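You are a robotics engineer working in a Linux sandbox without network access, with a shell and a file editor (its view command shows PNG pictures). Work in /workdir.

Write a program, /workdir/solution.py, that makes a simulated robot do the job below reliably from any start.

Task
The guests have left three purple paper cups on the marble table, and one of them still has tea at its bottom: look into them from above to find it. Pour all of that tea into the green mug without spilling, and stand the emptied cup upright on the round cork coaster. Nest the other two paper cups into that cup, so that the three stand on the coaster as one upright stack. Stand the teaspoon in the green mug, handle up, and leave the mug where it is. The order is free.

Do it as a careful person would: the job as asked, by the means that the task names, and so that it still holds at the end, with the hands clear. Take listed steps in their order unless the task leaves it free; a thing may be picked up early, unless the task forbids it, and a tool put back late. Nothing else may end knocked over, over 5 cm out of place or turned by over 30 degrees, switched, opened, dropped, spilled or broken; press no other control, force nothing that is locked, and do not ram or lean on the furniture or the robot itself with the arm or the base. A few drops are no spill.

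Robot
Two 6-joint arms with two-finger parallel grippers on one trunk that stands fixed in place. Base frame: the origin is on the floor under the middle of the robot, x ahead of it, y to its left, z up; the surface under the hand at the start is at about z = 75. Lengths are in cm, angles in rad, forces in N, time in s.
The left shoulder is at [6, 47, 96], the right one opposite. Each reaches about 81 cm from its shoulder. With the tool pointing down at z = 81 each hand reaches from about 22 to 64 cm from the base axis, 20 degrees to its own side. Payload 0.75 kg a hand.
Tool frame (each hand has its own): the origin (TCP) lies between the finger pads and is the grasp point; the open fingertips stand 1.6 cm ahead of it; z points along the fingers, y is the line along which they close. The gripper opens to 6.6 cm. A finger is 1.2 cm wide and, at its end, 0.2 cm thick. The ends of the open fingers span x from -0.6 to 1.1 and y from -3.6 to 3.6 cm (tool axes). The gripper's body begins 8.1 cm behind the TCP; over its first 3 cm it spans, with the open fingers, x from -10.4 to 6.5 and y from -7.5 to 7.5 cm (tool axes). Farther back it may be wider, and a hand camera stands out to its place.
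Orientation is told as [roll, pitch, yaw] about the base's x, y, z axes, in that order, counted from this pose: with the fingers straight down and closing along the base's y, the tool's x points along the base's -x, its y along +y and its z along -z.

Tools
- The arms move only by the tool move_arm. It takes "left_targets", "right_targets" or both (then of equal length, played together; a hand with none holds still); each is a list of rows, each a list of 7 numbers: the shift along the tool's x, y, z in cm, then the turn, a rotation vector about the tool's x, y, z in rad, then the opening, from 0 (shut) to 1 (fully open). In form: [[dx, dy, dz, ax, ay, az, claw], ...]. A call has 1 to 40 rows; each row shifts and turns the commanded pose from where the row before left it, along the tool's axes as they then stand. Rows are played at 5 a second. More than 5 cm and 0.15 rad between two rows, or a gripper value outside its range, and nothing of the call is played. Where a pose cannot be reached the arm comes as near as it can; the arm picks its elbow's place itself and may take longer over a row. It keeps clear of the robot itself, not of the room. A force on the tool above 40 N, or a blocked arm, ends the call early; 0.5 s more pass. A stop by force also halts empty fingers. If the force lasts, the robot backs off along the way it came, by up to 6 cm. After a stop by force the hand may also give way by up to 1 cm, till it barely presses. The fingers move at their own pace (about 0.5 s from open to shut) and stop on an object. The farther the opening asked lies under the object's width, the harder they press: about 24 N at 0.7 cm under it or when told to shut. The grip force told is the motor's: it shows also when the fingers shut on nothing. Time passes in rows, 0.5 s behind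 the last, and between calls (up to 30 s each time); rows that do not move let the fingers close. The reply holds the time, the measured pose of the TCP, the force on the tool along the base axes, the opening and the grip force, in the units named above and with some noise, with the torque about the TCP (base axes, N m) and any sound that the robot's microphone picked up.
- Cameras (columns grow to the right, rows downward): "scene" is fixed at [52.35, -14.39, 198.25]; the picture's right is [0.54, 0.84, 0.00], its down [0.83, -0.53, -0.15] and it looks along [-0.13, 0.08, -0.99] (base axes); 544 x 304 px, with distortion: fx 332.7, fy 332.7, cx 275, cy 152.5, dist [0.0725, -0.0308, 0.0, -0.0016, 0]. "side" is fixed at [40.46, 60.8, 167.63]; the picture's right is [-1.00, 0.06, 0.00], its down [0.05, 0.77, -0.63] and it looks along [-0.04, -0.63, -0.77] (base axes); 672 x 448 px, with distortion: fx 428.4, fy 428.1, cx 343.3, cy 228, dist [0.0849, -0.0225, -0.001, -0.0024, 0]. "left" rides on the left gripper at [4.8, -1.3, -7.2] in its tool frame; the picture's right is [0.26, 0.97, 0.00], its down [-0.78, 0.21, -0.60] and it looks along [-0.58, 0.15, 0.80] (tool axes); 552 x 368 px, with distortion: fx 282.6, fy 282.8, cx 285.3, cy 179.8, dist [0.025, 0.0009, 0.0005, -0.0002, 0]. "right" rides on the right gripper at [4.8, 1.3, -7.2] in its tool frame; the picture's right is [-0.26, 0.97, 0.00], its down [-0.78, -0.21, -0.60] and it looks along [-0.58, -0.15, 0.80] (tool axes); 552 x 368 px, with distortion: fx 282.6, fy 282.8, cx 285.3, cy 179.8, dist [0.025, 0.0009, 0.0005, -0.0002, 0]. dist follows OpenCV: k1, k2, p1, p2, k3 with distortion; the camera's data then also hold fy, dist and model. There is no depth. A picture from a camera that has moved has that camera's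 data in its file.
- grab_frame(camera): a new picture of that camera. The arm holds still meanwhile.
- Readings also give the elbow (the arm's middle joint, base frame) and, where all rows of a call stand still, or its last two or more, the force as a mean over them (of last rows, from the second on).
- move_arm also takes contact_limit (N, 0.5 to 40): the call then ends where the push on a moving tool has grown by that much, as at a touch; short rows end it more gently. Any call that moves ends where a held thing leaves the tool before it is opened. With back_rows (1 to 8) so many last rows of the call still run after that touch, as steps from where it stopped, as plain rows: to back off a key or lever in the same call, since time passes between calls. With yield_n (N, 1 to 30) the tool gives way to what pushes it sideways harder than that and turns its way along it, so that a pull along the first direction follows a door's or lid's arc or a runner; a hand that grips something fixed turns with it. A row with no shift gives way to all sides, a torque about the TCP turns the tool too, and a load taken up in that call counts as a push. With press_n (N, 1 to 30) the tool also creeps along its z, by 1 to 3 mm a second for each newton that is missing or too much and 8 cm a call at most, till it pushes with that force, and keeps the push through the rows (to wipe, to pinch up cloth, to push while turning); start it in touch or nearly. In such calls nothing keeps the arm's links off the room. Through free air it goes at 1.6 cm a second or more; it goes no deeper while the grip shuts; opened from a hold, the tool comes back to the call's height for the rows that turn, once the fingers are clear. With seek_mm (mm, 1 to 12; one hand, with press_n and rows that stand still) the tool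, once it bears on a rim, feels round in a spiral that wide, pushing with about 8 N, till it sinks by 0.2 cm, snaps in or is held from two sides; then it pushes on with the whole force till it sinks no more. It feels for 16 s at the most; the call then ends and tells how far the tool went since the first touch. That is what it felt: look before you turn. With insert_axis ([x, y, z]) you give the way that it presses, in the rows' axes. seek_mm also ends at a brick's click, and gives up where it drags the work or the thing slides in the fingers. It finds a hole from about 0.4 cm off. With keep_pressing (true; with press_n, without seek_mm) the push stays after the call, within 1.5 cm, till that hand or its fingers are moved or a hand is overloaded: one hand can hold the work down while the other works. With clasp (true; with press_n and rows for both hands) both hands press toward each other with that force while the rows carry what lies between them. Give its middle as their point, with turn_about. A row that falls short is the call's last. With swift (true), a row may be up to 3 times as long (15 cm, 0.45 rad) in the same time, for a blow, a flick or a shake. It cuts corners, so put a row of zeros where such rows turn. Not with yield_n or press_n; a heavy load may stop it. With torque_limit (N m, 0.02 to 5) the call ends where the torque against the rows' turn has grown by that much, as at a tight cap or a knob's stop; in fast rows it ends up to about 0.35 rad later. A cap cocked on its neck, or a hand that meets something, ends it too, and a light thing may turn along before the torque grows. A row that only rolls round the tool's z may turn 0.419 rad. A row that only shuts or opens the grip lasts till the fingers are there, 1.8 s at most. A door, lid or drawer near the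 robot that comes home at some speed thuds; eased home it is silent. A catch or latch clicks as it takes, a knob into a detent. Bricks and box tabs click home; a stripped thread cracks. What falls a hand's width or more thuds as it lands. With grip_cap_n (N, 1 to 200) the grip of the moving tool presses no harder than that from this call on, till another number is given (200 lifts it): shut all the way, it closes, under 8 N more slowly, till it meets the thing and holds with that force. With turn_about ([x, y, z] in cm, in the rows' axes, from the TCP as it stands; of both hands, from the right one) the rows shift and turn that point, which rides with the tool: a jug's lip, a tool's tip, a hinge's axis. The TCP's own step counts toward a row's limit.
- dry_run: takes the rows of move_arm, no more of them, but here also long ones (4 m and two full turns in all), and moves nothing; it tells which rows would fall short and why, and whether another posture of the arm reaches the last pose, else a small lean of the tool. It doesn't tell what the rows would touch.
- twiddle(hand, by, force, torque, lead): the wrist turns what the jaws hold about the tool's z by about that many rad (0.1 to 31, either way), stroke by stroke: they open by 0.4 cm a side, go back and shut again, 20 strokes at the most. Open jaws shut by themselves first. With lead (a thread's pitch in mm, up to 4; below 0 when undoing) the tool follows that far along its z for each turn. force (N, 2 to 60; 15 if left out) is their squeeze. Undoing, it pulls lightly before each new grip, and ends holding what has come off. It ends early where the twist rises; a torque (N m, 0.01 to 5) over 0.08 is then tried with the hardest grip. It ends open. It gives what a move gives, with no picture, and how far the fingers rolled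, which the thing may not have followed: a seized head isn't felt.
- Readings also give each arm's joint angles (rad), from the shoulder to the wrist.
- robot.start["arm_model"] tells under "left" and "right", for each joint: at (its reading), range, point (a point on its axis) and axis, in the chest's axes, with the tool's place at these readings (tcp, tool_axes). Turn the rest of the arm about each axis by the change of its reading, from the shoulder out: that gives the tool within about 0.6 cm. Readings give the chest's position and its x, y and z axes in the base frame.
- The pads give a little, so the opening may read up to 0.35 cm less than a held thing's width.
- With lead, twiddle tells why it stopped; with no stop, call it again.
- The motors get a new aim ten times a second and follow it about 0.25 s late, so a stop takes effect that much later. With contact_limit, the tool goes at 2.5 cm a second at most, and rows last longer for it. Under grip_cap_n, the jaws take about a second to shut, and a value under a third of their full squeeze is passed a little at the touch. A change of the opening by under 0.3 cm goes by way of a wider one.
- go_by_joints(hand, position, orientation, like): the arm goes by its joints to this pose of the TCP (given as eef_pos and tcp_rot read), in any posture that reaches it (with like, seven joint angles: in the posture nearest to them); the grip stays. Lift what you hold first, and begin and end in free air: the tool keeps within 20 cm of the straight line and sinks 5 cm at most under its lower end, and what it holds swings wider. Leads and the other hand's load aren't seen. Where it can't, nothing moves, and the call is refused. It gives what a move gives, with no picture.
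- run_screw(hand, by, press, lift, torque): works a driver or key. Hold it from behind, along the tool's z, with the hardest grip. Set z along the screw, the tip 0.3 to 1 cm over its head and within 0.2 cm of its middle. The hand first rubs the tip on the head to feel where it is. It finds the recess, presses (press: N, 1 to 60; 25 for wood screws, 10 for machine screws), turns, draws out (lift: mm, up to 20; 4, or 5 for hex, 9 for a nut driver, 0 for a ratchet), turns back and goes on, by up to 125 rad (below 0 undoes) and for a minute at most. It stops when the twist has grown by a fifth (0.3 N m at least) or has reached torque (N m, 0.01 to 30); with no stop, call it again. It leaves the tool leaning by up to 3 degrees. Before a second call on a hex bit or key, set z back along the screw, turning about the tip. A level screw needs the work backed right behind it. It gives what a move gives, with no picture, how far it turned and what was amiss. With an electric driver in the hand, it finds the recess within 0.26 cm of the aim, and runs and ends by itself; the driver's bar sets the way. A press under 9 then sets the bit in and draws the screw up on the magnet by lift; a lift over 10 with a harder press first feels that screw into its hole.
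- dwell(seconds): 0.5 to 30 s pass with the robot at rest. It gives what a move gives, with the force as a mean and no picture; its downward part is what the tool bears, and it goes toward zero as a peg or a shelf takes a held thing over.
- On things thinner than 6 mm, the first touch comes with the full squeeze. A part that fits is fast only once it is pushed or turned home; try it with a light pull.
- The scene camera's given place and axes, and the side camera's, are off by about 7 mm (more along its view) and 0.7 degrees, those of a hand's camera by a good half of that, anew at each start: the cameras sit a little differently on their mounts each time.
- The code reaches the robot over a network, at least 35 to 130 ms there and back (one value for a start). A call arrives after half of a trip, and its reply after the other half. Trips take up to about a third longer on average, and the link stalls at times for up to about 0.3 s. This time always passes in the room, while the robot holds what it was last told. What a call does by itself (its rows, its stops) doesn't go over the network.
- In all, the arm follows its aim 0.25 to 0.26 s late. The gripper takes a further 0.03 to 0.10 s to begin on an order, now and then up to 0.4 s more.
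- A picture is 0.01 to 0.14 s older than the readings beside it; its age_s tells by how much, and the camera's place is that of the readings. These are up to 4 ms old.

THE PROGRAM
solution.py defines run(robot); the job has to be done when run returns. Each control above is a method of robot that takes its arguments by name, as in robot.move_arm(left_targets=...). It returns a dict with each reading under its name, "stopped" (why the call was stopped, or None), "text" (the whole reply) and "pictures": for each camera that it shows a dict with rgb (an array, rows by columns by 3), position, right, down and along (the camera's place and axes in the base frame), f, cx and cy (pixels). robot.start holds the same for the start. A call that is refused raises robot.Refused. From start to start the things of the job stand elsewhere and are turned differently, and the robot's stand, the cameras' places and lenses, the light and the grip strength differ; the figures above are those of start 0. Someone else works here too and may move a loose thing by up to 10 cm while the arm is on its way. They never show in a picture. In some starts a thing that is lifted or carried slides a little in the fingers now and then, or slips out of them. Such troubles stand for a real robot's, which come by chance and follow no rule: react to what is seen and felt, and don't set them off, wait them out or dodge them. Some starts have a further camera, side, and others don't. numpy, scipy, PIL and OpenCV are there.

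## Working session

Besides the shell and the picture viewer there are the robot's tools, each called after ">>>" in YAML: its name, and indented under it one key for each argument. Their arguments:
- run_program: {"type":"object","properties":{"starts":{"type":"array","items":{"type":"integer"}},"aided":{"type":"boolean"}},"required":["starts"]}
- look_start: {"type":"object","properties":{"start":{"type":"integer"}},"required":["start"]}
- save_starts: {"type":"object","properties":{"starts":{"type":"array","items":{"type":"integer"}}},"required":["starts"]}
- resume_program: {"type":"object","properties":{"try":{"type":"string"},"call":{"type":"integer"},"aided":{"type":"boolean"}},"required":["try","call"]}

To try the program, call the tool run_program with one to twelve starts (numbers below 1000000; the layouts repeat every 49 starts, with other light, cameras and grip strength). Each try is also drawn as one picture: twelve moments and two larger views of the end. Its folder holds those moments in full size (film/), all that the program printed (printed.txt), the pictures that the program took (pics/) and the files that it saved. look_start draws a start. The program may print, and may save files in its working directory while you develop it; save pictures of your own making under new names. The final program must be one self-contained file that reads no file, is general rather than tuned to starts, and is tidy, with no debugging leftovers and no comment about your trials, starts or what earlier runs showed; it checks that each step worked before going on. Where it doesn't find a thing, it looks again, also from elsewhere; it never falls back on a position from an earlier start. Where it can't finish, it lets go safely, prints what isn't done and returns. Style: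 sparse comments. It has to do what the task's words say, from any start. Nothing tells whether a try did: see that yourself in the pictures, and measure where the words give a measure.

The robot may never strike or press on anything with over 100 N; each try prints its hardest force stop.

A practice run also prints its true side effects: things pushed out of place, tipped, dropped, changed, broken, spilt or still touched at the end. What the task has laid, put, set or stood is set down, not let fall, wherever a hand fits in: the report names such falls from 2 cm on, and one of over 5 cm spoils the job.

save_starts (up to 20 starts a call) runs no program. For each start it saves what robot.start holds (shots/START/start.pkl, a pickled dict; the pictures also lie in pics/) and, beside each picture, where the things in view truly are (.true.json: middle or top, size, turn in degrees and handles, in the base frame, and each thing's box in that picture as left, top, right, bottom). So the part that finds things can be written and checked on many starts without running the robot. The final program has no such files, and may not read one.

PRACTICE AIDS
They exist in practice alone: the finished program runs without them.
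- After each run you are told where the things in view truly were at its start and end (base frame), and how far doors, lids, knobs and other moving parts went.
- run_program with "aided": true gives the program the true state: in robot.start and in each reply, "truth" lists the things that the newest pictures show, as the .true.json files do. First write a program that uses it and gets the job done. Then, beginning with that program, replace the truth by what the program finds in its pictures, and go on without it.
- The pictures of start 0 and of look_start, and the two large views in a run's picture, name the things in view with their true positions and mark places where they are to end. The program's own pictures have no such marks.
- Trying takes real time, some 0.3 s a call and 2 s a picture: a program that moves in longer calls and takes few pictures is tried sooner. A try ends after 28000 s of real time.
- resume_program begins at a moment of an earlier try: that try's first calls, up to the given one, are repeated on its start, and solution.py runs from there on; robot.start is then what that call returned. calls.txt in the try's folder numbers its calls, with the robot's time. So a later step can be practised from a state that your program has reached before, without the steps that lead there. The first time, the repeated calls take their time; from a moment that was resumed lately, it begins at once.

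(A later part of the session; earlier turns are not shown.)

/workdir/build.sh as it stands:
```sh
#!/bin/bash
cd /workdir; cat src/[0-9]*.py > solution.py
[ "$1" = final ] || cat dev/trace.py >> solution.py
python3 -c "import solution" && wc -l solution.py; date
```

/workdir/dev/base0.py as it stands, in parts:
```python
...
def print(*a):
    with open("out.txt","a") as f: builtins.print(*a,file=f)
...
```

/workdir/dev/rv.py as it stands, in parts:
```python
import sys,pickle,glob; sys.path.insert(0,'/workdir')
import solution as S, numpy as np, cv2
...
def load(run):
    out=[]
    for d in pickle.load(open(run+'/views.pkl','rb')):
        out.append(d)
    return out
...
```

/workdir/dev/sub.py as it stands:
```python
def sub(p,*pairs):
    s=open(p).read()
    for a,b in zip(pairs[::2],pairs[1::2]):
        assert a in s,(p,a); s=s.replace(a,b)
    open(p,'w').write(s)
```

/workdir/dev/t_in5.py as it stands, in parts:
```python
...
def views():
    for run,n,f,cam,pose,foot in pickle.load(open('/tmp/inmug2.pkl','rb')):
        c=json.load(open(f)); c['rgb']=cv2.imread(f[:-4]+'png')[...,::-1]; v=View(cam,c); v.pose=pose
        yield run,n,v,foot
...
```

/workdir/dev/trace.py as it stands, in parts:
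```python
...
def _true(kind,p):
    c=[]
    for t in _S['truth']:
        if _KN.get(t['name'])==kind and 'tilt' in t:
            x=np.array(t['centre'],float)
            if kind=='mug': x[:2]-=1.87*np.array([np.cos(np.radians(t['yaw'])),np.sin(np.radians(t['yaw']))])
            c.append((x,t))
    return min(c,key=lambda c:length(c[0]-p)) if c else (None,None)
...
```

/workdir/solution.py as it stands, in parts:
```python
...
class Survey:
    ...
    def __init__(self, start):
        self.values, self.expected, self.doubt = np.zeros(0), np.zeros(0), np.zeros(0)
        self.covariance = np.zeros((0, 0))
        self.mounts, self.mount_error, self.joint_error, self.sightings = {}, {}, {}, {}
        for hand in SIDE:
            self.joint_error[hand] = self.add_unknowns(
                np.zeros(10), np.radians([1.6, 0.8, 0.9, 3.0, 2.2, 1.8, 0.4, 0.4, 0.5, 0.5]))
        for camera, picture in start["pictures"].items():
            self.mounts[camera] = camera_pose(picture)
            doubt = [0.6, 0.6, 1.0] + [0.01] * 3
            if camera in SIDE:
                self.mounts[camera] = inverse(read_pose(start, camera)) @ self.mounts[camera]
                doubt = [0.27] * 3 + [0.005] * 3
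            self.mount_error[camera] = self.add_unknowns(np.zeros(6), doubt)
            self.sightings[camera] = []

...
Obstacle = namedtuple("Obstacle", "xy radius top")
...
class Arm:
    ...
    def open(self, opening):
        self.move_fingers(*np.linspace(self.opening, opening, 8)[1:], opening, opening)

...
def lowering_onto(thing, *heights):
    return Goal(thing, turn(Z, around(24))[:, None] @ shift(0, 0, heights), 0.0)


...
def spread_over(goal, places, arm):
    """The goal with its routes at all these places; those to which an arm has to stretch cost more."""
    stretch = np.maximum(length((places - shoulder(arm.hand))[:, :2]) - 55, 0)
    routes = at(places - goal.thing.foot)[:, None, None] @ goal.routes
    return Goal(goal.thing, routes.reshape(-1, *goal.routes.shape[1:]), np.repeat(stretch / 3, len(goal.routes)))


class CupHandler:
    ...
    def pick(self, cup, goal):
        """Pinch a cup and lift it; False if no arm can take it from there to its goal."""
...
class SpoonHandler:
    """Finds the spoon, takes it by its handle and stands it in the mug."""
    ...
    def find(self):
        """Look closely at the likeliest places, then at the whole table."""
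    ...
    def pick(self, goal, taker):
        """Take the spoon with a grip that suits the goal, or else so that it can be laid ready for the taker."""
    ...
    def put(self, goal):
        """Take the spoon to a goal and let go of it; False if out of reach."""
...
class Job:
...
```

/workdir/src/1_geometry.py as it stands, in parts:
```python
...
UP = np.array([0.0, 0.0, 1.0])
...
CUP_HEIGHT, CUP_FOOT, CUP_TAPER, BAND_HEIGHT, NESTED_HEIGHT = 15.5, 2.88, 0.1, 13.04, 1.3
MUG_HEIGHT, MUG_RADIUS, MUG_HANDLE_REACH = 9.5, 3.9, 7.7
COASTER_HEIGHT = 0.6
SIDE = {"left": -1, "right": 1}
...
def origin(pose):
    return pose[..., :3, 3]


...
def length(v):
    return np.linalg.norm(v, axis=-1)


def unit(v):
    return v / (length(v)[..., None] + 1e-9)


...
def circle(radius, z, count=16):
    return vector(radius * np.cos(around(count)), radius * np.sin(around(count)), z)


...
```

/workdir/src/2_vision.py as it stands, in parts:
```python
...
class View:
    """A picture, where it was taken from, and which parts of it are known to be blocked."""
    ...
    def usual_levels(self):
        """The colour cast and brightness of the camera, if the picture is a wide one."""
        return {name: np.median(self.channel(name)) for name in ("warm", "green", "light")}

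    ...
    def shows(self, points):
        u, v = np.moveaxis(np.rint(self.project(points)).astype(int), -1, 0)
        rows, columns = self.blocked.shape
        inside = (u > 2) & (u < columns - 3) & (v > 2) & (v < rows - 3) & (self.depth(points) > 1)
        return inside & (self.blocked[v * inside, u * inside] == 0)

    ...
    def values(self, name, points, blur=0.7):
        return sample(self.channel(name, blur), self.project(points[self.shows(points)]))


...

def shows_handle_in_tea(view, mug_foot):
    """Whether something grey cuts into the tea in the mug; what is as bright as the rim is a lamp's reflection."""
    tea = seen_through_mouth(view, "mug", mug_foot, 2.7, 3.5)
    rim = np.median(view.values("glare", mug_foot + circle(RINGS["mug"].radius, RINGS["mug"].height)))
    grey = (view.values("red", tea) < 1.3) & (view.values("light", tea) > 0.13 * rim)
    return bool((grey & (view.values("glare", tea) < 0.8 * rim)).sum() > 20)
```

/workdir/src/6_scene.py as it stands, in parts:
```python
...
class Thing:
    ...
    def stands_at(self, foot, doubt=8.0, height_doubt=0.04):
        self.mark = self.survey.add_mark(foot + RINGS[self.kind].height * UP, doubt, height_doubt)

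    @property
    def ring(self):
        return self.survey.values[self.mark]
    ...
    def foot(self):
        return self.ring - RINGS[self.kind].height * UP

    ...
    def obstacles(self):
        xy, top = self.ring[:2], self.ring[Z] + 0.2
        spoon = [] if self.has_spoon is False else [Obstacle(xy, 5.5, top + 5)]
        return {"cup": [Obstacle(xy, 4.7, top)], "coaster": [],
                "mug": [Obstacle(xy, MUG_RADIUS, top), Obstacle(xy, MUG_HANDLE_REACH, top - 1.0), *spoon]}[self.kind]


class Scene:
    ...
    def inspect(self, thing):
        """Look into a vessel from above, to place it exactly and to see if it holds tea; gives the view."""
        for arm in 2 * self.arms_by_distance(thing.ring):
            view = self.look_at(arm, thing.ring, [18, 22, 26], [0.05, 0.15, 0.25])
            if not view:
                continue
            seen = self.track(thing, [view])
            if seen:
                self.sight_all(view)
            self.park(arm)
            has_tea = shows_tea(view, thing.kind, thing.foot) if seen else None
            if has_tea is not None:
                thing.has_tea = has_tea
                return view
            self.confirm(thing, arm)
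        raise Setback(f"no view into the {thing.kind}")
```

```bash
cd /workdir && cat dev/rv.py | head -30; python3 - <<'EOF'
import sys; sys.path.insert(0,'dev')
from sub import sub
sub('src/2_vision.py','''def shows_handle_in_tea(''','''def mug_handle_side(view, mug_foot):
    """The direction in which the mug's handle points, from above; None if it does not show plainly."""
    sides = circle(1, 0, 120)
    points = mug_foot + MUG_HANDLE_MIDDLE * sides + 8 * UP
    green = sides[view.shows(points)][view.values("green", points) > view.usual["green"] + 30]
    return unit(green.mean(0)) if len(green) > 1 and length(green.mean(0)) > 0.98 else None


def shows_handle_in_tea(''')
sub('src/1_geometry.py','MUG_HEIGHT, MUG_RADIUS, MUG_HANDLE_REACH = 9.5, 3.9, 7.7','MUG_HEIGHT, MUG_RADIUS, MUG_HANDLE_MIDDLE, MUG_HANDLE_REACH = 9.5, 3.9, 5.5, 7.7')
EOF
./build.sh final; cat > dev/t_handle.py <<'EOF'
import sys,glob,pickle; sys.path.insert(0,'/workdir')
from solution import *
res=[]
for f in sorted(glob.glob('runs/0*/views.pkl')):
    try: V=pickle.load(open(f,'rb')); st=pickle.load(open(f.replace('views','log'),'rb'))[0][2]
    except Exception: continue
    if 'left' not in st.get('pictures',{}) or 'right' not in st['pictures']: continue
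    usual={c:View(c,p).usual_levels() for c,p in st['pictures'].items()}
    for d in V:
        if 'inspect' not in d.get('why',[]) or 'confirm' in d['why'] or d['camera'] not in SIDE: continue
        m=[t for t in d['things'] if t[0]=='mug']; tr=[t for t in d['truth'] if t['name']=='mug' and 'yaw' in t]
        if not m or not tr or length((origin(d['pose'])-m[0][1])[:2])>7.5: continue
        v=View.__new__(View); v.__dict__.update(d); v.rgb=cv2.imdecode(d['rgb'],1).astype(np.float32); v.blocked=cv2.imdecode(d['blocked'],0); v.usual=usual[v.camera]; v.channels={}
        try: s=mug_handle_side(v,m[0][1])
        except Exception as e: continue
        e=np.nan if s is None else (np.degrees(np.arctan2(s[1],s[0]))-tr[0]['yaw']+180)%360-180
        res.append(e)
        if abs(e)>10: print(f,d['n'],e)
res=np.array(res); print(len(res),'views; none',np.isnan(res).sum(),'max err',np.nanmax(np.abs(res)),'sd',np.nanstd(res))
EOF
python3 dev/t_handle.py
```

```text
import sys,pickle,glob; sys.path.insert(0,'/workdir')
import solution as S, numpy as np, cv2
from solution import *
def load(run):
    out=[]
    for d in pickle.load(open(run+'/views.pkl','rb')):
        out.append(d)
    return out
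def mk(d):
    v=View.__new__(View); v.usual=dict(warm=-3,light=65,green=-4); v.__dict__.update(d)
    v.rgb=cv2.imdecode(d['rgb'],1).astype(np.float32); v.blocked=cv2.imdecode(d['blocked'],0); v.channels={}
    return v
def img(v,gain=1.0,mask=True):
    im=np.clip(v.rgb*gain,0,255).astype(np.uint8)[...,::-1].copy()
    if mask:
        cs,_=cv2.findContours(v.blocked,cv2.RETR_LIST,cv2.CHAIN_APPROX_SIMPLE); cv2.drawContours(im,cs,-1,(255,128,0),1)
    return im
def dots(im,v,pts,col,r=1,s=1):
    for p in v.project(pts).reshape(-1,2):
        if abs(p).max()<5000: cv2.circle(im,(int(round((p[0]+.5)*s-.5)),int(round((p[1]+.5)*s-.5))),r,col,-1)
def label(im,t,y=14): cv2.putText(im,t,(3,y),0,0.45,(0,0,0),3); cv2.putText(im,t,(3,y),0,0.45,(0,255,255),1)
def sheet(ims,cols,name,scale=1):
    h=max(i.shape[0] for i in ims); w=max(i.shape[1] for i in ims); rows=-(-len(ims)//cols)
    o=np.zeros((rows*h,cols*w,3),np.uint8)
    for k,i in enumerate(ims): o[k//cols*h:k//cols*h+i.shape[0],k%cols*w:k%cols*w+i.shape[1]]=i
    cv2.imwrite(name,cv2.resize(o,None,fx=scale,fy=scale,interpolation=cv2.INTER_AREA))
if __name__=='__main__':
    run=sys.argv[1]; ns=[int(x) for x in sys.argv[3:]]; ims=[]
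    for d in load(run):
        if d['n'] in ns:
1840 solution.py
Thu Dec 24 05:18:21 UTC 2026
258 views; none 6 max err 7.5 sd 2.4069495439629742
```

```bash
cd /workdir && python3 - <<'EOF'
import sys; sys.path.insert(0,'dev')
from sub import sub
sub('src/6_scene.py','''UP, doubt, height_doubt)

''','''UP, doubt, height_doubt)
        self.handle_side = None

''',
'''        return {"cup": [Obstacle(xy, 4.7, top)], "coaster": [],
                "mug": [Obstacle(xy, MUG_RADIUS, top), Obstacle(xy, MUG_HANDLE_REACH, top - 1.0), *spoon]}[self.kind]
''','''        handle = (xy, MUG_HANDLE_REACH) if self.handle_side is None else (xy + MUG_HANDLE_MIDDLE * self.handle_side[:2], 2.4)
        return {"cup": [Obstacle(xy, 4.7, top)], "coaster": [],
                "mug": [Obstacle(xy, MUG_RADIUS, top), Obstacle(*handle, top - 1.0), *spoon]}[self.kind]
''',
'''                thing.has_tea = has_tea
                return view
''','''                thing.has_tea = has_tea
                thing.handle_side = mug_handle_side(view, thing.foot) if thing is self.mug else None
                return view
''')
EOF
./build.sh && cat >> solution.py <<'EOF'
_ncs=Job.next_cup_step
def _n2(s):
    r=_ncs(s); return None if r==s.find_tea else r
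Job.next_cup_step=_n2
shows_tea=lambda *a:True
shows_handle_in_tea=lambda *a:bool(_true('spoon',np.zeros(3))[1] and _true('spoon',np.zeros(3))[0][2]>80)
_sim=SpoonHandler.stand_in_mug
def _near(s):
    if _S.get('laid',0)>1: return _sim(s)
    _S['laid']=_S.get('laid',0)+1
    mug=s.scene.mug; arm=s.scene.arms[1]
    P=mug.foot+circle(12.0,0,24); P=P[(P[:,0]>30)&(P[:,1]<mug.foot[1]-3)]
    g=spread_over(lowering_onto(mug,5.0,0.5),P,arm)
    tang=np.abs((unit(g.routes[:,-1,:2,3])*g.routes[:,-1,:2,0]).sum(1))
    g=g._replace(penalty=g.penalty+5*np.abs(tang-0.7*(_S['laid']-1)))
    s.found=s.find(); s.pick(g,arm); s.put(g)
SpoonHandler.stand_in_mug=_near
EOF
```

```text
1949 solution.py
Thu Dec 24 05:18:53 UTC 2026
```

>>> run_program:
  starts: [89,19,45]
  aided: true

```text
start 89: the program ran to its end; ended at 325 s after 174 calls; force stops 0; side effects: none; picture: runs/074_start89/film.png
truly, at the start (base frame, cm): used paper cup middle [37.8, 1.6, 82.7], turned 121.0 degrees; mug middle [32.5, -26.7, 79.7], turned -78.0 degrees; coaster top [30.9, 26.6, 75.6], turned 5.0 degrees; used paper cup middle [55.5, 17.9, 82.7], turned -29.0 degrees; used paper cup middle [44.9, 39.5, 82.7], turned 156.0 degrees; cup far top [55.5, 17.9, 75.9], turned -29.0 degrees; teaspoon middle [36.5, -47.7, 75.7], turned -93.0 degrees; mug green top [32.1, -24.9, 75.7], turned -78.0 degrees; coaster middle [30.9, 26.6, 75.3], turned 5.0 degrees
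truly, at the end (base frame, cm): used paper cup middle [37.8, 1.6, 82.7], turned 121.0 degrees; mug middle [32.5, -26.7, 79.7], turned -78.0 degrees; coaster top [30.9, 26.6, 75.6], turned 5.0 degrees; used paper cup middle [55.5, 17.9, 82.7], turned -29.0 degrees; cup near top [37.8, 1.6, 75.9], turned 121.0 degrees; used paper cup middle [44.9, 39.5, 82.7], turned 156.0 degrees; cup far top [55.5, 17.9, 75.9], turned -29.0 degrees; teaspoon middle [33.7, -26.7, 82.2], turned 136.0 degrees; mug green top [32.1, -24.9, 75.7], turned -78.0 degrees
Not done: pouring the tea into the mug; standing the emptied cup on the coaster; nesting the other two cups

start 19: the program ran to its end; ended at 329 s after 184 calls; force stops 0; side effects: none; picture: runs/074_start19/film.png
truly, at the start (base frame, cm): used paper cup middle [50.2, 3.1, 82.7], turned -148.0 degrees; mug middle [42.2, -18.1, 79.7], turned 101.0 degrees; coaster top [39.1, 32.5, 75.6], turned -144.0 degrees; used paper cup middle [59.9, 26.3, 82.7], turned -161.0 degrees; used paper cup middle [55.6, 42.2, 82.7], turned -18.0 degrees; cup far top [59.9, 26.3, 75.9], turned -161.0 degrees; teaspoon middle [51.2, -52.7, 75.7], turned -177.0 degrees; mug green top [42.5, -19.8, 75.7], turned 101.0 degrees; coaster middle [39.1, 32.5, 75.3], turned -144.0 degrees
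truly, at the end (base frame, cm): used paper cup middle [50.2, 3.1, 82.7], turned -148.0 degrees; mug middle [42.2, -18.1, 79.7], turned 101.0 degrees; coaster top [39.1, 32.5, 75.6], turned -144.0 degrees; used paper cup middle [59.9, 26.3, 82.7], turned -161.0 degrees; cup near top [50.2, 3.1, 75.9], turned -148.0 degrees; used paper cup middle [55.6, 42.2, 82.7], turned -18.0 degrees; cup far top [59.9, 26.3, 75.9], turned -161.0 degrees; teaspoon middle [44.2, -21.7, 82.3], turned 135.0 degrees; mug green top [42.5, -19.8, 75.7], turned 101.0 degrees
Not done: pouring the tea into the mug; standing the emptied cup on the coaster; nesting the other two cups

start 45: the program ran to its end; ended at 318 s after 178 calls; force stops 0; side effects: none; picture: runs/074_start45/film.png
truly, at the start (base frame, cm): used paper cup middle [35.9, 5.7, 82.7], turned -156.0 degrees; mug middle [33.8, -18.5, 79.7], turned 49.0 degrees; coaster top [31.6, 20.1, 75.6], turned 1.0 degrees; used paper cup middle [56.9, 14.8, 82.7], turned -43.0 degrees; used paper cup middle [48.2, 33.5, 82.7], turned 156.0 degrees; teaspoon middle [49.0, -50.2, 75.7], turned -124.0 degrees; mug green top [32.6, -19.9, 75.7], turned 49.0 degrees; coaster middle [31.6, 20.1, 75.3], turned 1.0 degrees
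truly, at the end (base frame, cm): used paper cup middle [35.9, 5.7, 82.7], turned -156.0 degrees; mug middle [33.8, -18.5, 79.7], turned 49.0 degrees; coaster top [31.6, 20.1, 75.6], turned 1.0 degrees; used paper cup middle [56.9, 14.8, 82.7], turned -43.0 degrees; cup near top [35.9, 5.7, 75.9], turned -156.0 degrees; used paper cup middle [48.2, 33.5, 82.7], turned 156.0 degrees; cup far top [56.9, 14.8, 75.9], turned -43.0 degrees; teaspoon middle [31.4, -17.7, 82.3], turned -57.0 degrees; mug green top [32.6, -19.9, 75.7], turned 49.0 degrees
Not done: pouring the tea into the mug; standing the emptied cup on the coaster; nesting the other two cups
```

```bash
cd /workdir && for s in 89 19 45; do grep -E "spoon grip" runs/074_start$s/out.txt | awk 'NR%3==1' | cut -c1-140; done; ./build.sh final; diff old/run070.py solution.py; python3 -m pyflakes solution.py 2>&1 | head; awk 'length>128' solution.py | wc -l
```

```text
 60   116    spoon grip 0.68 21.1 believed [36.9 -47.5 75.8] tilt -0 ('true', '[36.3 -47.7 75.7]', -92.0, 0, [75.0, 76.5])
111   200    spoon grip 0.65 21.2 believed [44.2 -28.0 75.6] tilt -0 ('true', '[43.7 -28.2 75.7]', -105.0, 0, [75.0, 76.5])
159   287     spoon grip 0.65 20.9 believed [43.8 -27.8 75.5] tilt -0 ('true', '[43.8 -27.9 75.7]', -151.0, 0, [75.0, 76.5])
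 65   116    spoon grip 0.65 33.8 believed [51.6 -52.4 75.7] tilt -0 ('true', '[51.2 -52.8 75.7]', -177.0, 6, [74.8, 76.6])
116   214    spoon grip 0.62 33.2 believed [48.4 -29.7 75.7] tilt 0 ('true', '[48.3 -30.1 75.7]', -150.0, 3, [74.9, 76.5])
169   298     spoon grip 0.68 32.8 believed [48.5 -30.2 75.9] tilt -0 ('true', '[48.2 -30.5 75.7]', 165.0, 5, [74.9, 76.6])
 69   123    spoon grip 0.64 21.2 believed [49.2 -50.1 75.6] tilt -0 ('true', '[49.0 -50.2 75.7]', -124.0, 3, [74.9, 76.6])
116   204    spoon grip 0.66 21.4 believed [42.9 -25.5 75.7] tilt -0 ('true', '[42.8 -25.7 75.7]', -120.0, 0, [75.0, 76.5])
162   283     spoon grip 0.64 21.1 believed [44.1 -22.8 75.7] tilt -0 ('true', '[44.0 -23.0 75.7]', -149.0, 0, [75.0, 76.5])
1843 solution.py
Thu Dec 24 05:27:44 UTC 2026
27c27
< MUG_HEIGHT, MUG_RADIUS, MUG_HANDLE_REACH = 9.5, 3.9, 7.7
---
> MUG_HEIGHT, MUG_RADIUS, MUG_HANDLE_MIDDLE, MUG_HANDLE_REACH = 9.5, 3.9, 5.5, 7.7
449a450,457
> def mug_handle_side(view, mug_foot):
>     """The direction in which the mug's handle points, from above; None if it does not show plainly."""
>     sides = circle(1, 0, 120)
>     points = mug_foot + MUG_HANDLE_MIDDLE * sides + 8 * UP
>     green = sides[view.shows(points)][view.values("green", points) > view.usual["green"] + 30]
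>     return unit(green.mean(0)) if len(green) > 1 and length(green.mean(0)) > 0.98 else None
> 
> 
948,951c956,957
<     def steady_path(self, start, goal):
<         """A path between tool poses on which the load tilts no more than at the path's ends."""
<         wrist = shift(0, 0, -WRIST_TO_TCP)
<         start, goal = start @ wrist, goal @ wrist
---
>     def steady_path(self, start, goal, foot):
>         """A path between tool poses on which the load tilts no more than at the path's ends, with its foot kept low."""
955,956c961,966
<         states = self.detours(np.r_[origin(start), 0, 0], np.r_[origin(goal), 1, 1], 900, [8, 8, 7, 0.3, 0.4], [0, 0, 7, 0, 0])
<         yaws = np.where(np.arange(900) % 3, yaw, yaw - np.sign(yaw) * 2 * np.pi)[:, None] * states[..., 3]
---
>         pivots = at(np.array([(0, 0, -WRIST_TO_TCP), foot]))
>         ends = [(np.r_[origin(start @ pivot), 0, 0], np.r_[origin(goal @ pivot), 1, 1]) for pivot in pivots]
>         over_things = self.detours(*ends[0], 900, [8, 8, 7, 0.3, 0.4], [0, 0, 7, 0, 0])
>         round_things = self.detours(*ends[1], 900, [12, 12, 0.5, 0.3, 0.3], [0, 0, 0.5, 0, -0.2])
>         states = np.vstack([over_things, round_things])
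>         yaws = np.where(np.arange(len(states)) % 3, yaw, yaw - np.sign(yaw) * 2 * np.pi)[:, None] * states[..., 3]
958c968
<                  @ at(-origin(start)) @ start @ inverse(wrist))
---
>                  @ at(-origin(start)) @ start @ np.repeat(inverse(pivots), 900, 0)[:, None])
964c974
<         return self.first_clear(paths, (travel + 0.04 * sideways * height).sum(1) / 20 + path_strain(eased))
---
>         return self.first_clear(paths, (travel + 0.2 * sideways * height).sum(1) / 20 + path_strain(eased))
989a1000
>         self.handle_side = None
1013a1025
>         handle = (xy, MUG_HANDLE_REACH) if self.handle_side is None else (xy + MUG_HANDLE_MIDDLE * self.handle_side[:2], 2.4)
1015c1027
<                 "mug": [Obstacle(xy, MUG_RADIUS, top), Obstacle(xy, MUG_HANDLE_REACH, top - 1.0), *spoon]}[self.kind]
---
>                 "mug": [Obstacle(xy, MUG_RADIUS, top), Obstacle(*handle, top - 1.0), *spoon]}[self.kind]
1096c1108
<         earlier = self.postures_seen_from[arm.hand]
---
>         earlier, other = self.postures_seen_from[arm.hand], self.other(arm)
1097a1110,1112
>         if other.load is not None:
>             behind_load = (unit(eyes - target) @ unit(apply(other.pose, other.load) - target).T).max(1)
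>             cost += 12 * np.repeat(np.maximum(behind_load - 0.75, 0), len(postures) // len(eyes))
1247a1263
>                 thing.handle_side = mug_handle_side(view, thing.foot) if thing is self.mug else None
1264c1280
< def pouring_into(mug):
---
> def pouring_into(mug, cup):
1269c1285,1287
<     return Goal(mug, turn(Z, heading)[:, None] @ poses @ turn(Z, lip)[:, None], 0.8 * lip ** 2)
---
>     routes = turn(Z, heading)[:, None] @ poses @ turn(Z, lip)[:, None]
>     far_side = np.maximum(0.3 - unit(routes[:, 0, :2, 3]) @ unit((cup.foot - mug.foot)[:2]), 0)
>     return Goal(mug, routes, 0.8 * lip ** 2 + far_side)
1293,1294c1311,1312
<         self.cup = self.arm = self.grip = None
<         self.way_back = []
---
>         self.cup = self.arm = self.grip = self.first_grip = None
>         self.way_back, self.last_carry = [], []
1299a1318,1322
>     @property
>     def tea_at_risk(self):
>         """Whether a cup with tea in it has slid so far that little more than its rim is held."""
>         return self.cup.has_tea and inverse(self.grip)[Z, 3] > inverse(self.first_grip)[Z, 3] + 1.1
> 
1312c1335
<             path = planner.steady_path(start, at(goal.thing.foot) @ route[0] @ inverse(grip))
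---
>             path = planner.steady_path(start, at(goal.thing.foot) @ route[0] @ inverse(grip), origin(grip))
1373c1396,1397
<         self.cup, self.arm, self.grip, arm.load = cup, arm, grip, apply(grip, cup.points)
---
>         self.cup, self.arm, arm.load = cup, arm, apply(grip, cup.points)
>         self.grip = self.first_grip = grip
1378c1402
<         if self.pose[Z, 3] < cup.foot[Z] + 0.8:
---
>         if self.tea_at_risk or self.pose[Z, 3] < cup.foot[Z] + 0.8:
1390c1414
<             route, path = plan
---
>             route, self.last_carry = plan
1392c1416
<             self.arm.follow(path, 10.0, 0.3 if self.cup.has_tea else 0.45)
---
>             self.arm.follow(self.last_carry, 10.0, 0.3 if self.cup.has_tea else 0.45)
1425a1450,1455
>     def undo_carry(self):
>         """Take the cup back to where its last carry began, if that way is still clear."""
>         way, self.last_carry = self.last_carry[::-1], []
>         if len(way) and self.scene.planner(self.arm, 0.0, self.arm.load).clearance(way).min() > 0.5:
>             self.arm.follow(way, 10.0, 0.3)
> 
1431c1461
<         self.cup, self.arm.load, self.way_back = None, None, []
---
>         self.cup, self.arm.load, self.way_back, self.last_carry = None, None, [], []
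1447a1478
>             self.undo_carry()
1669c1700
<         route = cups.fetch(self.tea_cup, pouring_into(mug))
---
>         route = cups.fetch(self.tea_cup, pouring_into(mug, self.tea_cup))
1670a1702,1705
>             if step < 3 and cups.tea_at_risk:
>                 cups.back_off()
>                 cups.put_aside(cups.arm)
>                 raise Setback("the cup slides out of the fingers")
python3.13: No module named pyflakes
0
```

>>> run_program:
  starts: [8033,7989,7990,7991,7995,8002,8014,8021,8024,8025,7998,7999]

```text
start 8033: the program ran to its end; ended at 388 s after 211 calls; force stops 0; side effects: none; picture: runs/075_start8033/film.png
truly, at the start (base frame, cm): used paper cup middle [35.8, 15.3, 82.7], turned -120.0 degrees; mug middle [34.4, -0.4, 79.7], turned -101.0 degrees; coaster top [31.5, 32.7, 75.6], turned 66.0 degrees; used paper cup middle [59.8, 26.5, 82.7], turned 87.0 degrees; used paper cup middle [44.5, 46.3, 82.7], turned -6.0 degrees; cup far top [59.8, 26.5, 75.9], turned 87.0 degrees; teaspoon middle [39.5, -41.3, 75.7], turned -116.0 degrees; mug green top [34.8, 1.4, 75.7], turned -101.0 degrees; coaster middle [31.5, 32.7, 75.3], turned 66.0 degrees
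truly, at the end (base frame, cm): used paper cup middle [31.8, 33.9, 83.3], turned -113.0 degrees; mug middle [34.4, -0.4, 79.7], turned -101.0 degrees; coaster top [31.6, 32.7, 75.6], turned 66.0 degrees; used paper cup middle [31.8, 33.9, 85.0], turned -55.0 degrees; cup near top [31.8, 33.9, 76.5], turned -113.0 degrees; used paper cup middle [31.8, 33.9, 86.7], turned 102.0 degrees; cup right top [31.8, 33.9, 78.2], turned -55.0 degrees; teaspoon middle [33.6, 3.7, 82.3], turned -57.0 degrees; mug green top [34.8, 1.4, 75.7], turned -101.0 degrees; coaster middle [31.6, 32.7, 75.3], turned 66.0 degrees
All done.

start 7989: the program ran to its end; ended at 373 s after 195 calls; force stops 0; side effects: none; picture: runs/075_start7989/film.png
truly, at the start (base frame, cm): used paper cup middle [31.3, 15.8, 82.7], turned -20.0 degrees; mug middle [36.0, 1.5, 79.7], turned -47.0 degrees; coaster top [34.1, 30.7, 75.6], turned 99.0 degrees; used paper cup middle [55.1, 31.1, 82.7], turned -1.0 degrees; used paper cup middle [42.2, 45.7, 82.7], turned 126.0 degrees; teaspoon middle [29.8, -45.3, 75.7], turned -100.0 degrees; mug green top [34.8, 2.8, 75.7], turned -47.0 degrees; coaster middle [34.1, 30.7, 75.3], turned 99.0 degrees
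truly, at the end (base frame, cm): used paper cup middle [34.4, 30.4, 83.3], turned -5.0 degrees; mug middle [36.0, 1.5, 79.7], turned -47.0 degrees; coaster top [34.1, 30.7, 75.6], turned 99.0 degrees; used paper cup middle [34.4, 30.4, 85.1], turned 95.0 degrees; cup near top [34.4, 30.4, 76.5], turned -5.0 degrees; used paper cup middle [34.4, 30.4, 86.5], turned -13.0 degrees; cup right top [34.4, 30.4, 78.3], turned 95.0 degrees; teaspoon middle [34.2, 5.1, 82.2], turned -76.0 degrees; mug green top [34.8, 2.8, 75.7], turned -47.0 degrees; coaster middle [34.1, 30.7, 75.3], turned 99.0 degrees
All done.

start 7990: the program ran to its end; ended at 421 s after 217 calls; force stops 0; side effects: none; picture: runs/075_start7990/film.png
truly, at the start (base frame, cm): used paper cup middle [32.7, 16.2, 82.7], turned -97.0 degrees; mug middle [35.6, 1.6, 79.7], turned 169.0 degrees; coaster top [44.6, 36.7, 75.6], turned -110.0 degrees; used paper cup middle [59.7, 28.1, 82.7], turned 101.0 degrees; used paper cup middle [40.4, 50.9, 82.7], turned 69.0 degrees; cup far top [59.7, 28.1, 75.9], turned 101.0 degrees; teaspoon middle [39.4, -40.9, 75.7], turned -45.0 degrees; mug green top [37.4, 1.3, 75.7], turned 169.0 degrees; coaster middle [44.6, 36.7, 75.3], turned -110.0 degrees
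truly, at the end (base frame, cm): used paper cup middle [44.7, 36.8, 83.3], turned -69.0 degrees; mug middle [35.6, 1.6, 79.7], turned 169.0 degrees; coaster top [44.6, 36.7, 75.6], turned -110.0 degrees; used paper cup middle [44.7, 36.8, 85.1], turned 45.0 degrees; cup near top [44.7, 36.8, 76.5], turned -69.0 degrees; used paper cup middle [44.7, 36.8, 86.6], turned 101.0 degrees; cup right top [44.7, 36.8, 78.3], turned 45.0 degrees; teaspoon middle [37.4, 3.7, 82.2], turned -83.0 degrees; mug green top [37.4, 1.3, 75.7], turned 169.0 degrees; coaster middle [44.6, 36.7, 75.3], turned -110.0 degrees
All done.

start 7991: the program ran to its end; ended at 364 s after 193 calls; force stops 0; side effects: none; picture: runs/075_start7991/film.png
truly, at the start (base frame, cm): used paper cup middle [37.0, 17.7, 82.7], turned 59.0 degrees; mug middle [36.6, -3.2, 79.7], turned -58.0 degrees; coaster top [32.2, 33.4, 75.6], turned -30.0 degrees; used paper cup middle [58.3, 25.0, 82.7], turned 144.0 degrees; used paper cup middle [38.7, 48.6, 82.7], turned -48.0 degrees; cup far top [58.3, 25.0, 75.9], turned 144.0 degrees; teaspoon middle [40.3, -32.6, 75.7], turned 121.0 degrees; mug green top [35.6, -1.7, 75.7], turned -58.0 degrees; coaster middle [32.2, 33.4, 75.3], turned -30.0 degrees
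truly, at the end (base frame, cm): used paper cup middle [32.0, 33.0, 83.3], turned 82.0 degrees; mug middle [36.6, -3.2, 79.7], turned -58.0 degrees; coaster top [32.2, 33.4, 75.6], turned -29.0 degrees; used paper cup middle [32.0, 33.0, 84.8], turned -64.0 degrees; cup near top [32.0, 33.0, 76.5], turned 82.0 degrees; used paper cup middle [32.0, 33.0, 86.6], turned 158.0 degrees; cup right top [31.9, 33.0, 78.0], turned -64.0 degrees; teaspoon middle [37.7, -1.1, 82.1], turned -164.0 degrees; mug green top [35.6, -1.7, 75.7], turned -58.0 degrees; coaster middle [32.2, 33.4, 75.3], turned -29.0 degrees
All done.

start 7995: the program ran to its end; ended at 395 s after 222 calls; force stops 0; side effects: none; picture: runs/075_start7995/film.png
truly, at the start (base frame, cm): used paper cup middle [42.3, 22.5, 82.7], turned -69.0 degrees; mug middle [49.6, -4.1, 79.7], turned -81.0 degrees; coaster top [51.6, 39.3, 75.6], turned -97.0 degrees; used paper cup middle [66.3, 28.1, 82.7], turned 149.0 degrees; cup near top [42.3, 22.5, 75.9], turned -69.0 degrees; used paper cup middle [54.7, 52.8, 82.7], turned 125.0 degrees; teaspoon middle [55.1, -42.2, 75.7], turned -52.0 degrees; mug green top [49.3, -2.3, 75.7], turned -81.0 degrees; coaster middle [51.6, 39.3, 75.3], turned -97.0 degrees
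truly, at the end (base frame, cm): used paper cup middle [50.9, 39.1, 83.3], turned -53.0 degrees; mug middle [49.6, -4.1, 79.7], turned -81.0 degrees; coaster top [51.6, 39.3, 75.6], turned -97.0 degrees; used paper cup middle [50.9, 39.1, 84.7], turned 109.0 degrees; cup near top [50.9, 39.1, 76.5], turned -53.0 degrees; used paper cup middle [50.9, 39.1, 86.0], turned 163.0 degrees; cup right top [50.9, 39.1, 77.8], turned 109.0 degrees; teaspoon middle [49.2, 0.1, 82.2], turned -89.0 degrees; mug green top [49.3, -2.3, 75.7], turned -81.0 degrees
All done.

start 8002: the program ran to its end; ended at 358 s after 193 calls; force stops 0; side effects: none; picture: runs/075_start8002/film.png
truly, at the start (base frame, cm): used paper cup middle [40.4, 13.9, 82.7], turned -146.0 degrees; mug middle [31.8, -9.5, 79.7], turned 58.0 degrees; coaster top [40.8, 38.4, 75.6], turned -86.0 degrees; used paper cup middle [61.8, 28.6, 82.7], turned -22.0 degrees; used paper cup middle [42.7, 54.0, 82.7], turned -122.0 degrees; cup far top [61.8, 28.6, 75.9], turned -22.0 degrees; teaspoon middle [39.6, -31.6, 75.7], turned -69.0 degrees; mug green top [30.9, -11.0, 75.7], turned 58.0 degrees; coaster middle [40.8, 38.4, 75.3], turned -86.0 degrees
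truly, at the end (base frame, cm): used paper cup middle [40.2, 38.2, 83.3], turned -113.0 degrees; mug middle [31.8, -9.5, 79.7], turned 58.0 degrees; coaster top [40.8, 38.4, 75.6], turned -86.0 degrees; used paper cup middle [40.2, 38.2, 84.7], turned -149.0 degrees; cup near top [40.2, 38.2, 76.5], turned -113.0 degrees; used paper cup middle [40.2, 38.2, 86.0], turned -23.0 degrees; cup right top [40.2, 38.2, 77.8], turned -149.0 degrees; teaspoon middle [29.3, -8.9, 82.4], turned -59.0 degrees; mug green top [30.9, -11.0, 75.7], turned 58.0 degrees; coaster middle [40.8, 38.4, 75.3], turned -86.0 degrees
All done.

start 8014: the program ran to its end; ended at 409 s after 227 calls; force stops 0; side effects: none; picture: runs/075_start8014/film.png
truly, at the start (base frame, cm): used paper cup middle [31.0, 9.5, 82.7], turned 68.0 degrees; mug middle [45.6, -4.4, 79.7], turned -42.0 degrees; coaster top [28.3, 25.6, 75.6], turned -64.0 degrees; used paper cup middle [52.0, 11.4, 82.7], turned 104.0 degrees; used paper cup middle [42.9, 36.9, 82.7], turned -57.0 degrees; cup far top [52.0, 11.4, 75.9], turned 104.0 degrees; teaspoon middle [39.0, -41.1, 75.7], turned 25.0 degrees; mug green top [44.3, -3.2, 75.7], turned -42.0 degrees; coaster middle [28.3, 25.6, 75.3], turned -64.0 degrees
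truly, at the end (base frame, cm): used paper cup middle [28.4, 25.6, 83.3], turned 86.0 degrees; mug middle [45.6, -4.4, 79.7], turned -42.0 degrees; coaster top [28.3, 25.6, 75.6], turned -64.0 degrees; used paper cup middle [28.4, 25.6, 84.7], turned -75.0 degrees; cup near top [28.4, 25.6, 76.5], turned 86.0 degrees; used paper cup middle [28.4, 25.6, 86.2], turned 89.0 degrees; cup right top [28.4, 25.6, 77.8], turned -75.0 degrees; teaspoon middle [46.2, -2.8, 81.9], turned -168.0 degrees; mug green top [44.3, -3.2, 75.7], turned -42.0 degrees
All done.

start 8021: the program ran to its end; ended at 379 s after 203 calls; force stops 0; side effects: none; picture: runs/075_start8021/film.png
truly, at the start (base frame, cm): used paper cup middle [27.3, 18.9, 82.7], turned -162.0 degrees; mug middle [41.7, -7.8, 79.7], turned 81.0 degrees; coaster top [33.1, 33.8, 75.6], turned 60.0 degrees; used paper cup middle [54.2, 30.7, 82.7], turned 69.0 degrees; used paper cup middle [39.5, 49.9, 82.7], turned -122.0 degrees; teaspoon middle [35.8, -29.7, 75.7], turned -37.0 degrees; mug green top [41.4, -9.6, 75.7], turned 81.0 degrees; coaster middle [33.1, 33.8, 75.3], turned 60.0 degrees
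truly, at the end (base frame, cm): used paper cup middle [33.4, 33.6, 83.3], turned -117.0 degrees; mug middle [41.7, -7.8, 79.7], turned 81.0 degrees; coaster top [33.1, 33.8, 75.6], turned 60.0 degrees; used paper cup middle [33.4, 33.6, 84.9], turned -138.0 degrees; cup near top [33.4, 33.6, 76.5], turned -117.0 degrees; used paper cup middle [33.4, 33.6, 86.5], turned 75.0 degrees; cup right top [33.4, 33.6, 78.1], turned -138.0 degrees; teaspoon middle [40.7, -7.1, 82.3], turned -69.0 degrees; mug green top [41.4, -9.6, 75.7], turned 81.0 degrees; coaster middle [33.1, 33.8, 75.3], turned 60.0 degrees
All done.

start 8024: the program ran to its end; ended at 357 s after 203 calls; force stops 0; side effects: none; picture: runs/075_start8024/film.png
truly, at the start (base frame, cm): used paper cup middle [36.0, 15.1, 82.7], turned -15.0 degrees; mug middle [39.8, -1.1, 79.7], turned 138.0 degrees; coaster top [35.0, 31.2, 75.6], turned 88.0 degrees; used paper cup middle [60.0, 27.9, 82.7], turned -67.0 degrees; used paper cup middle [42.8, 49.8, 82.7], turned 127.0 degrees; cup far top [60.0, 27.9, 75.9], turned -67.0 degrees; teaspoon middle [37.6, -37.6, 75.7], turned -42.0 degrees; mug green top [41.1, -2.3, 75.7], turned 138.0 degrees; coaster middle [35.0, 31.2, 75.3], turned 88.0 degrees
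truly, at the end (base frame, cm): used paper cup middle [34.8, 31.1, 83.3], turned -1.0 degrees; mug middle [39.8, -1.1, 79.7], turned 138.0 degrees; coaster top [35.0, 31.2, 75.6], turned 88.0 degrees; used paper cup middle [34.8, 31.1, 85.2], turned 97.0 degrees; cup near top [34.8, 31.1, 76.5], turned -1.0 degrees; used paper cup middle [34.8, 31.1, 86.5], turned -83.0 degrees; cup right top [34.8, 31.1, 78.3], turned 97.0 degrees; teaspoon middle [40.8, 0.1, 82.3], turned -81.0 degrees; mug green top [41.1, -2.3, 75.7], turned 138.0 degrees; coaster middle [35.0, 31.2, 75.3], turned 88.0 degrees
All done.

start 8025: the program ran to its end; ended at 413 s after 206 calls; force stops 0; side effects: none; picture: runs/075_start8025/film.png
truly, at the start (base frame, cm): used paper cup middle [32.0, 19.4, 82.7], turned -90.0 degrees; mug middle [32.8, 6.8, 79.7], turned -107.0 degrees; coaster top [29.0, 30.4, 75.6], turned -90.0 degrees; used paper cup middle [59.1, 28.0, 82.7], turned -60.0 degrees; cup near top [32.0, 19.4, 75.9], turned -90.0 degrees; used paper cup middle [43.5, 42.4, 82.7], turned -135.0 degrees; cup far top [59.1, 28.0, 75.9], turned -60.0 degrees; teaspoon middle [33.6, -49.7, 75.7], turned 92.0 degrees; mug green top [33.3, 8.5, 75.7], turned -107.0 degrees; coaster middle [29.0, 30.4, 75.3], turned -90.0 degrees
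truly, at the end (base frame, cm): used paper cup middle [28.9, 30.1, 83.3], turned -76.0 degrees; mug middle [32.8, 6.8, 79.7], turned -107.0 degrees; coaster top [29.0, 30.4, 75.6], turned -90.0 degrees; used paper cup middle [28.9, 30.1, 84.7], turned -166.0 degrees; cup near top [28.9, 30.1, 76.5], turned -76.0 degrees; used paper cup middle [28.9, 30.1, 86.0], turned -76.0 degrees; cup right top [28.9, 30.1, 77.8], turned -166.0 degrees; teaspoon middle [35.2, 9.5, 82.1], turned -155.0 degrees; mug green top [33.3, 8.5, 75.7], turned -107.0 degrees; coaster middle [29.0, 30.4, 75.3], turned -90.0 degrees
All done.

start 7998: the program ran to its end; ended at 401 s after 215 calls; force stops 0; side effects: none; picture: runs/075_start7998/film.png
truly, at the start (base frame, cm): used paper cup middle [29.9, 14.0, 82.7], turned 148.0 degrees; mug middle [45.2, -3.4, 79.7], turned -128.0 degrees; coaster top [34.8, 31.7, 75.6], turned 104.0 degrees; used paper cup middle [51.8, 26.8, 82.7], turned 46.0 degrees; used paper cup middle [43.6, 46.6, 82.7], turned 118.0 degrees; cup far top [51.8, 26.8, 75.9], turned 46.0 degrees; teaspoon middle [28.0, -39.1, 75.7], turned -71.0 degrees; mug green top [46.3, -2.0, 75.7], turned -128.0 degrees; coaster middle [34.8, 31.7, 75.3], turned 104.0 degrees
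truly, at the end (base frame, cm): used paper cup middle [34.8, 31.4, 83.3], turned 157.0 degrees; mug middle [45.2, -3.4, 79.7], turned -128.0 degrees; coaster top [34.8, 31.7, 75.6], turned 104.0 degrees; used paper cup middle [34.8, 31.4, 84.7], turned 103.0 degrees; cup near top [34.8, 31.4, 76.5], turned 157.0 degrees; used paper cup middle [34.8, 31.4, 86.3], turned 45.0 degrees; cup right top [34.8, 31.4, 77.8], turned 103.0 degrees; teaspoon middle [46.4, 0.0, 82.0], turned -94.0 degrees; mug green top [46.3, -2.0, 75.7], turned -128.0 degrees; coaster middle [34.8, 31.7, 75.3], turned 104.0 degrees
All done.

start 7999: the program ran to its end; ended at 385 s after 209 calls; force stops 0; side effects: none; picture: runs/075_start7999/film.png
truly, at the start (base frame, cm): used paper cup middle [42.0, 22.8, 82.7], turned -87.0 degrees; mug middle [50.1, 8.8, 79.7], turned 61.0 degrees; coaster top [43.1, 43.3, 75.6], turned -128.0 degrees; used paper cup middle [63.5, 38.8, 82.7], turned 28.0 degrees; used paper cup middle [48.0, 61.0, 82.7], turned -30.0 degrees; cup far top [63.5, 38.8, 75.9], turned 28.0 degrees; teaspoon middle [47.5, -43.8, 75.7], turned -4.0 degrees; mug green top [49.2, 7.2, 75.7], turned 61.0 degrees; coaster middle [43.1, 43.3, 75.3], turned -128.0 degrees
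truly, at the end (base frame, cm): used paper cup middle [42.7, 43.4, 83.3], turned -61.0 degrees; mug middle [50.1, 8.8, 79.7], turned 61.0 degrees; coaster top [43.1, 43.3, 75.6], turned -128.0 degrees; used paper cup middle [42.7, 43.4, 84.9], turned -63.0 degrees; cup near top [42.7, 43.4, 76.5], turned -61.0 degrees; used paper cup middle [42.7, 43.4, 86.2], turned 27.0 degrees; cup right top [42.7, 43.4, 78.0], turned -63.0 degrees; teaspoon middle [49.6, 8.9, 81.9], turned -104.0 degrees; mug green top [49.2, 7.2, 75.7], turned 61.0 degrees; coaster middle [43.1, 43.3, 75.3], turned -128.0 degrees
All done.
```

```bash
cd /workdir && cp solution.py old/run075.py && wc -l solution.py && grep -nE "open\(|imwrite|\.save\(|pickle|truth|TODO|debug|trace" solution.py | head; ls | head -30; python3 dev/ends.py 075 v/ends075.png 8033:34.8,1.4:31.8,33.9 7989:34.8,2.8:34.4,30.4 7990:37.4,1.3:44.7,36.8 7991:35.6,-1.7:32,33 7995:49.3,-2.3:50.9,39.1 8002:30.9,-11:40.2,38.2 8014:44.3,-3.2:28.4,25.6 8021:41.4,-9.6:33.4,33.6 8024:41.1,-2.3:34.8,31.1 8025:33.3,8.5:28.9,30.1 7998:46.3,-2:34.8,31.4 7999:49.2,7.2:42.7,43.4
```

```text
1843 solution.py
326:def trace_line(view, line, reach):
349:        miss, motion, strength, scale, shown = map(np.concatenate, zip(*(trace_line(view, line, reach) for line in lines)))
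886:    def open(self, opening):
1462:        self.arm.open(3.2)
1649:        arm.open(SPOON_OPENING)
1795:                arm.open(max(arm.opening, 3.2))
build.sh
dev
mont.py
old
out.txt
pics
runs
shots
solution.py
src
start0
v
```

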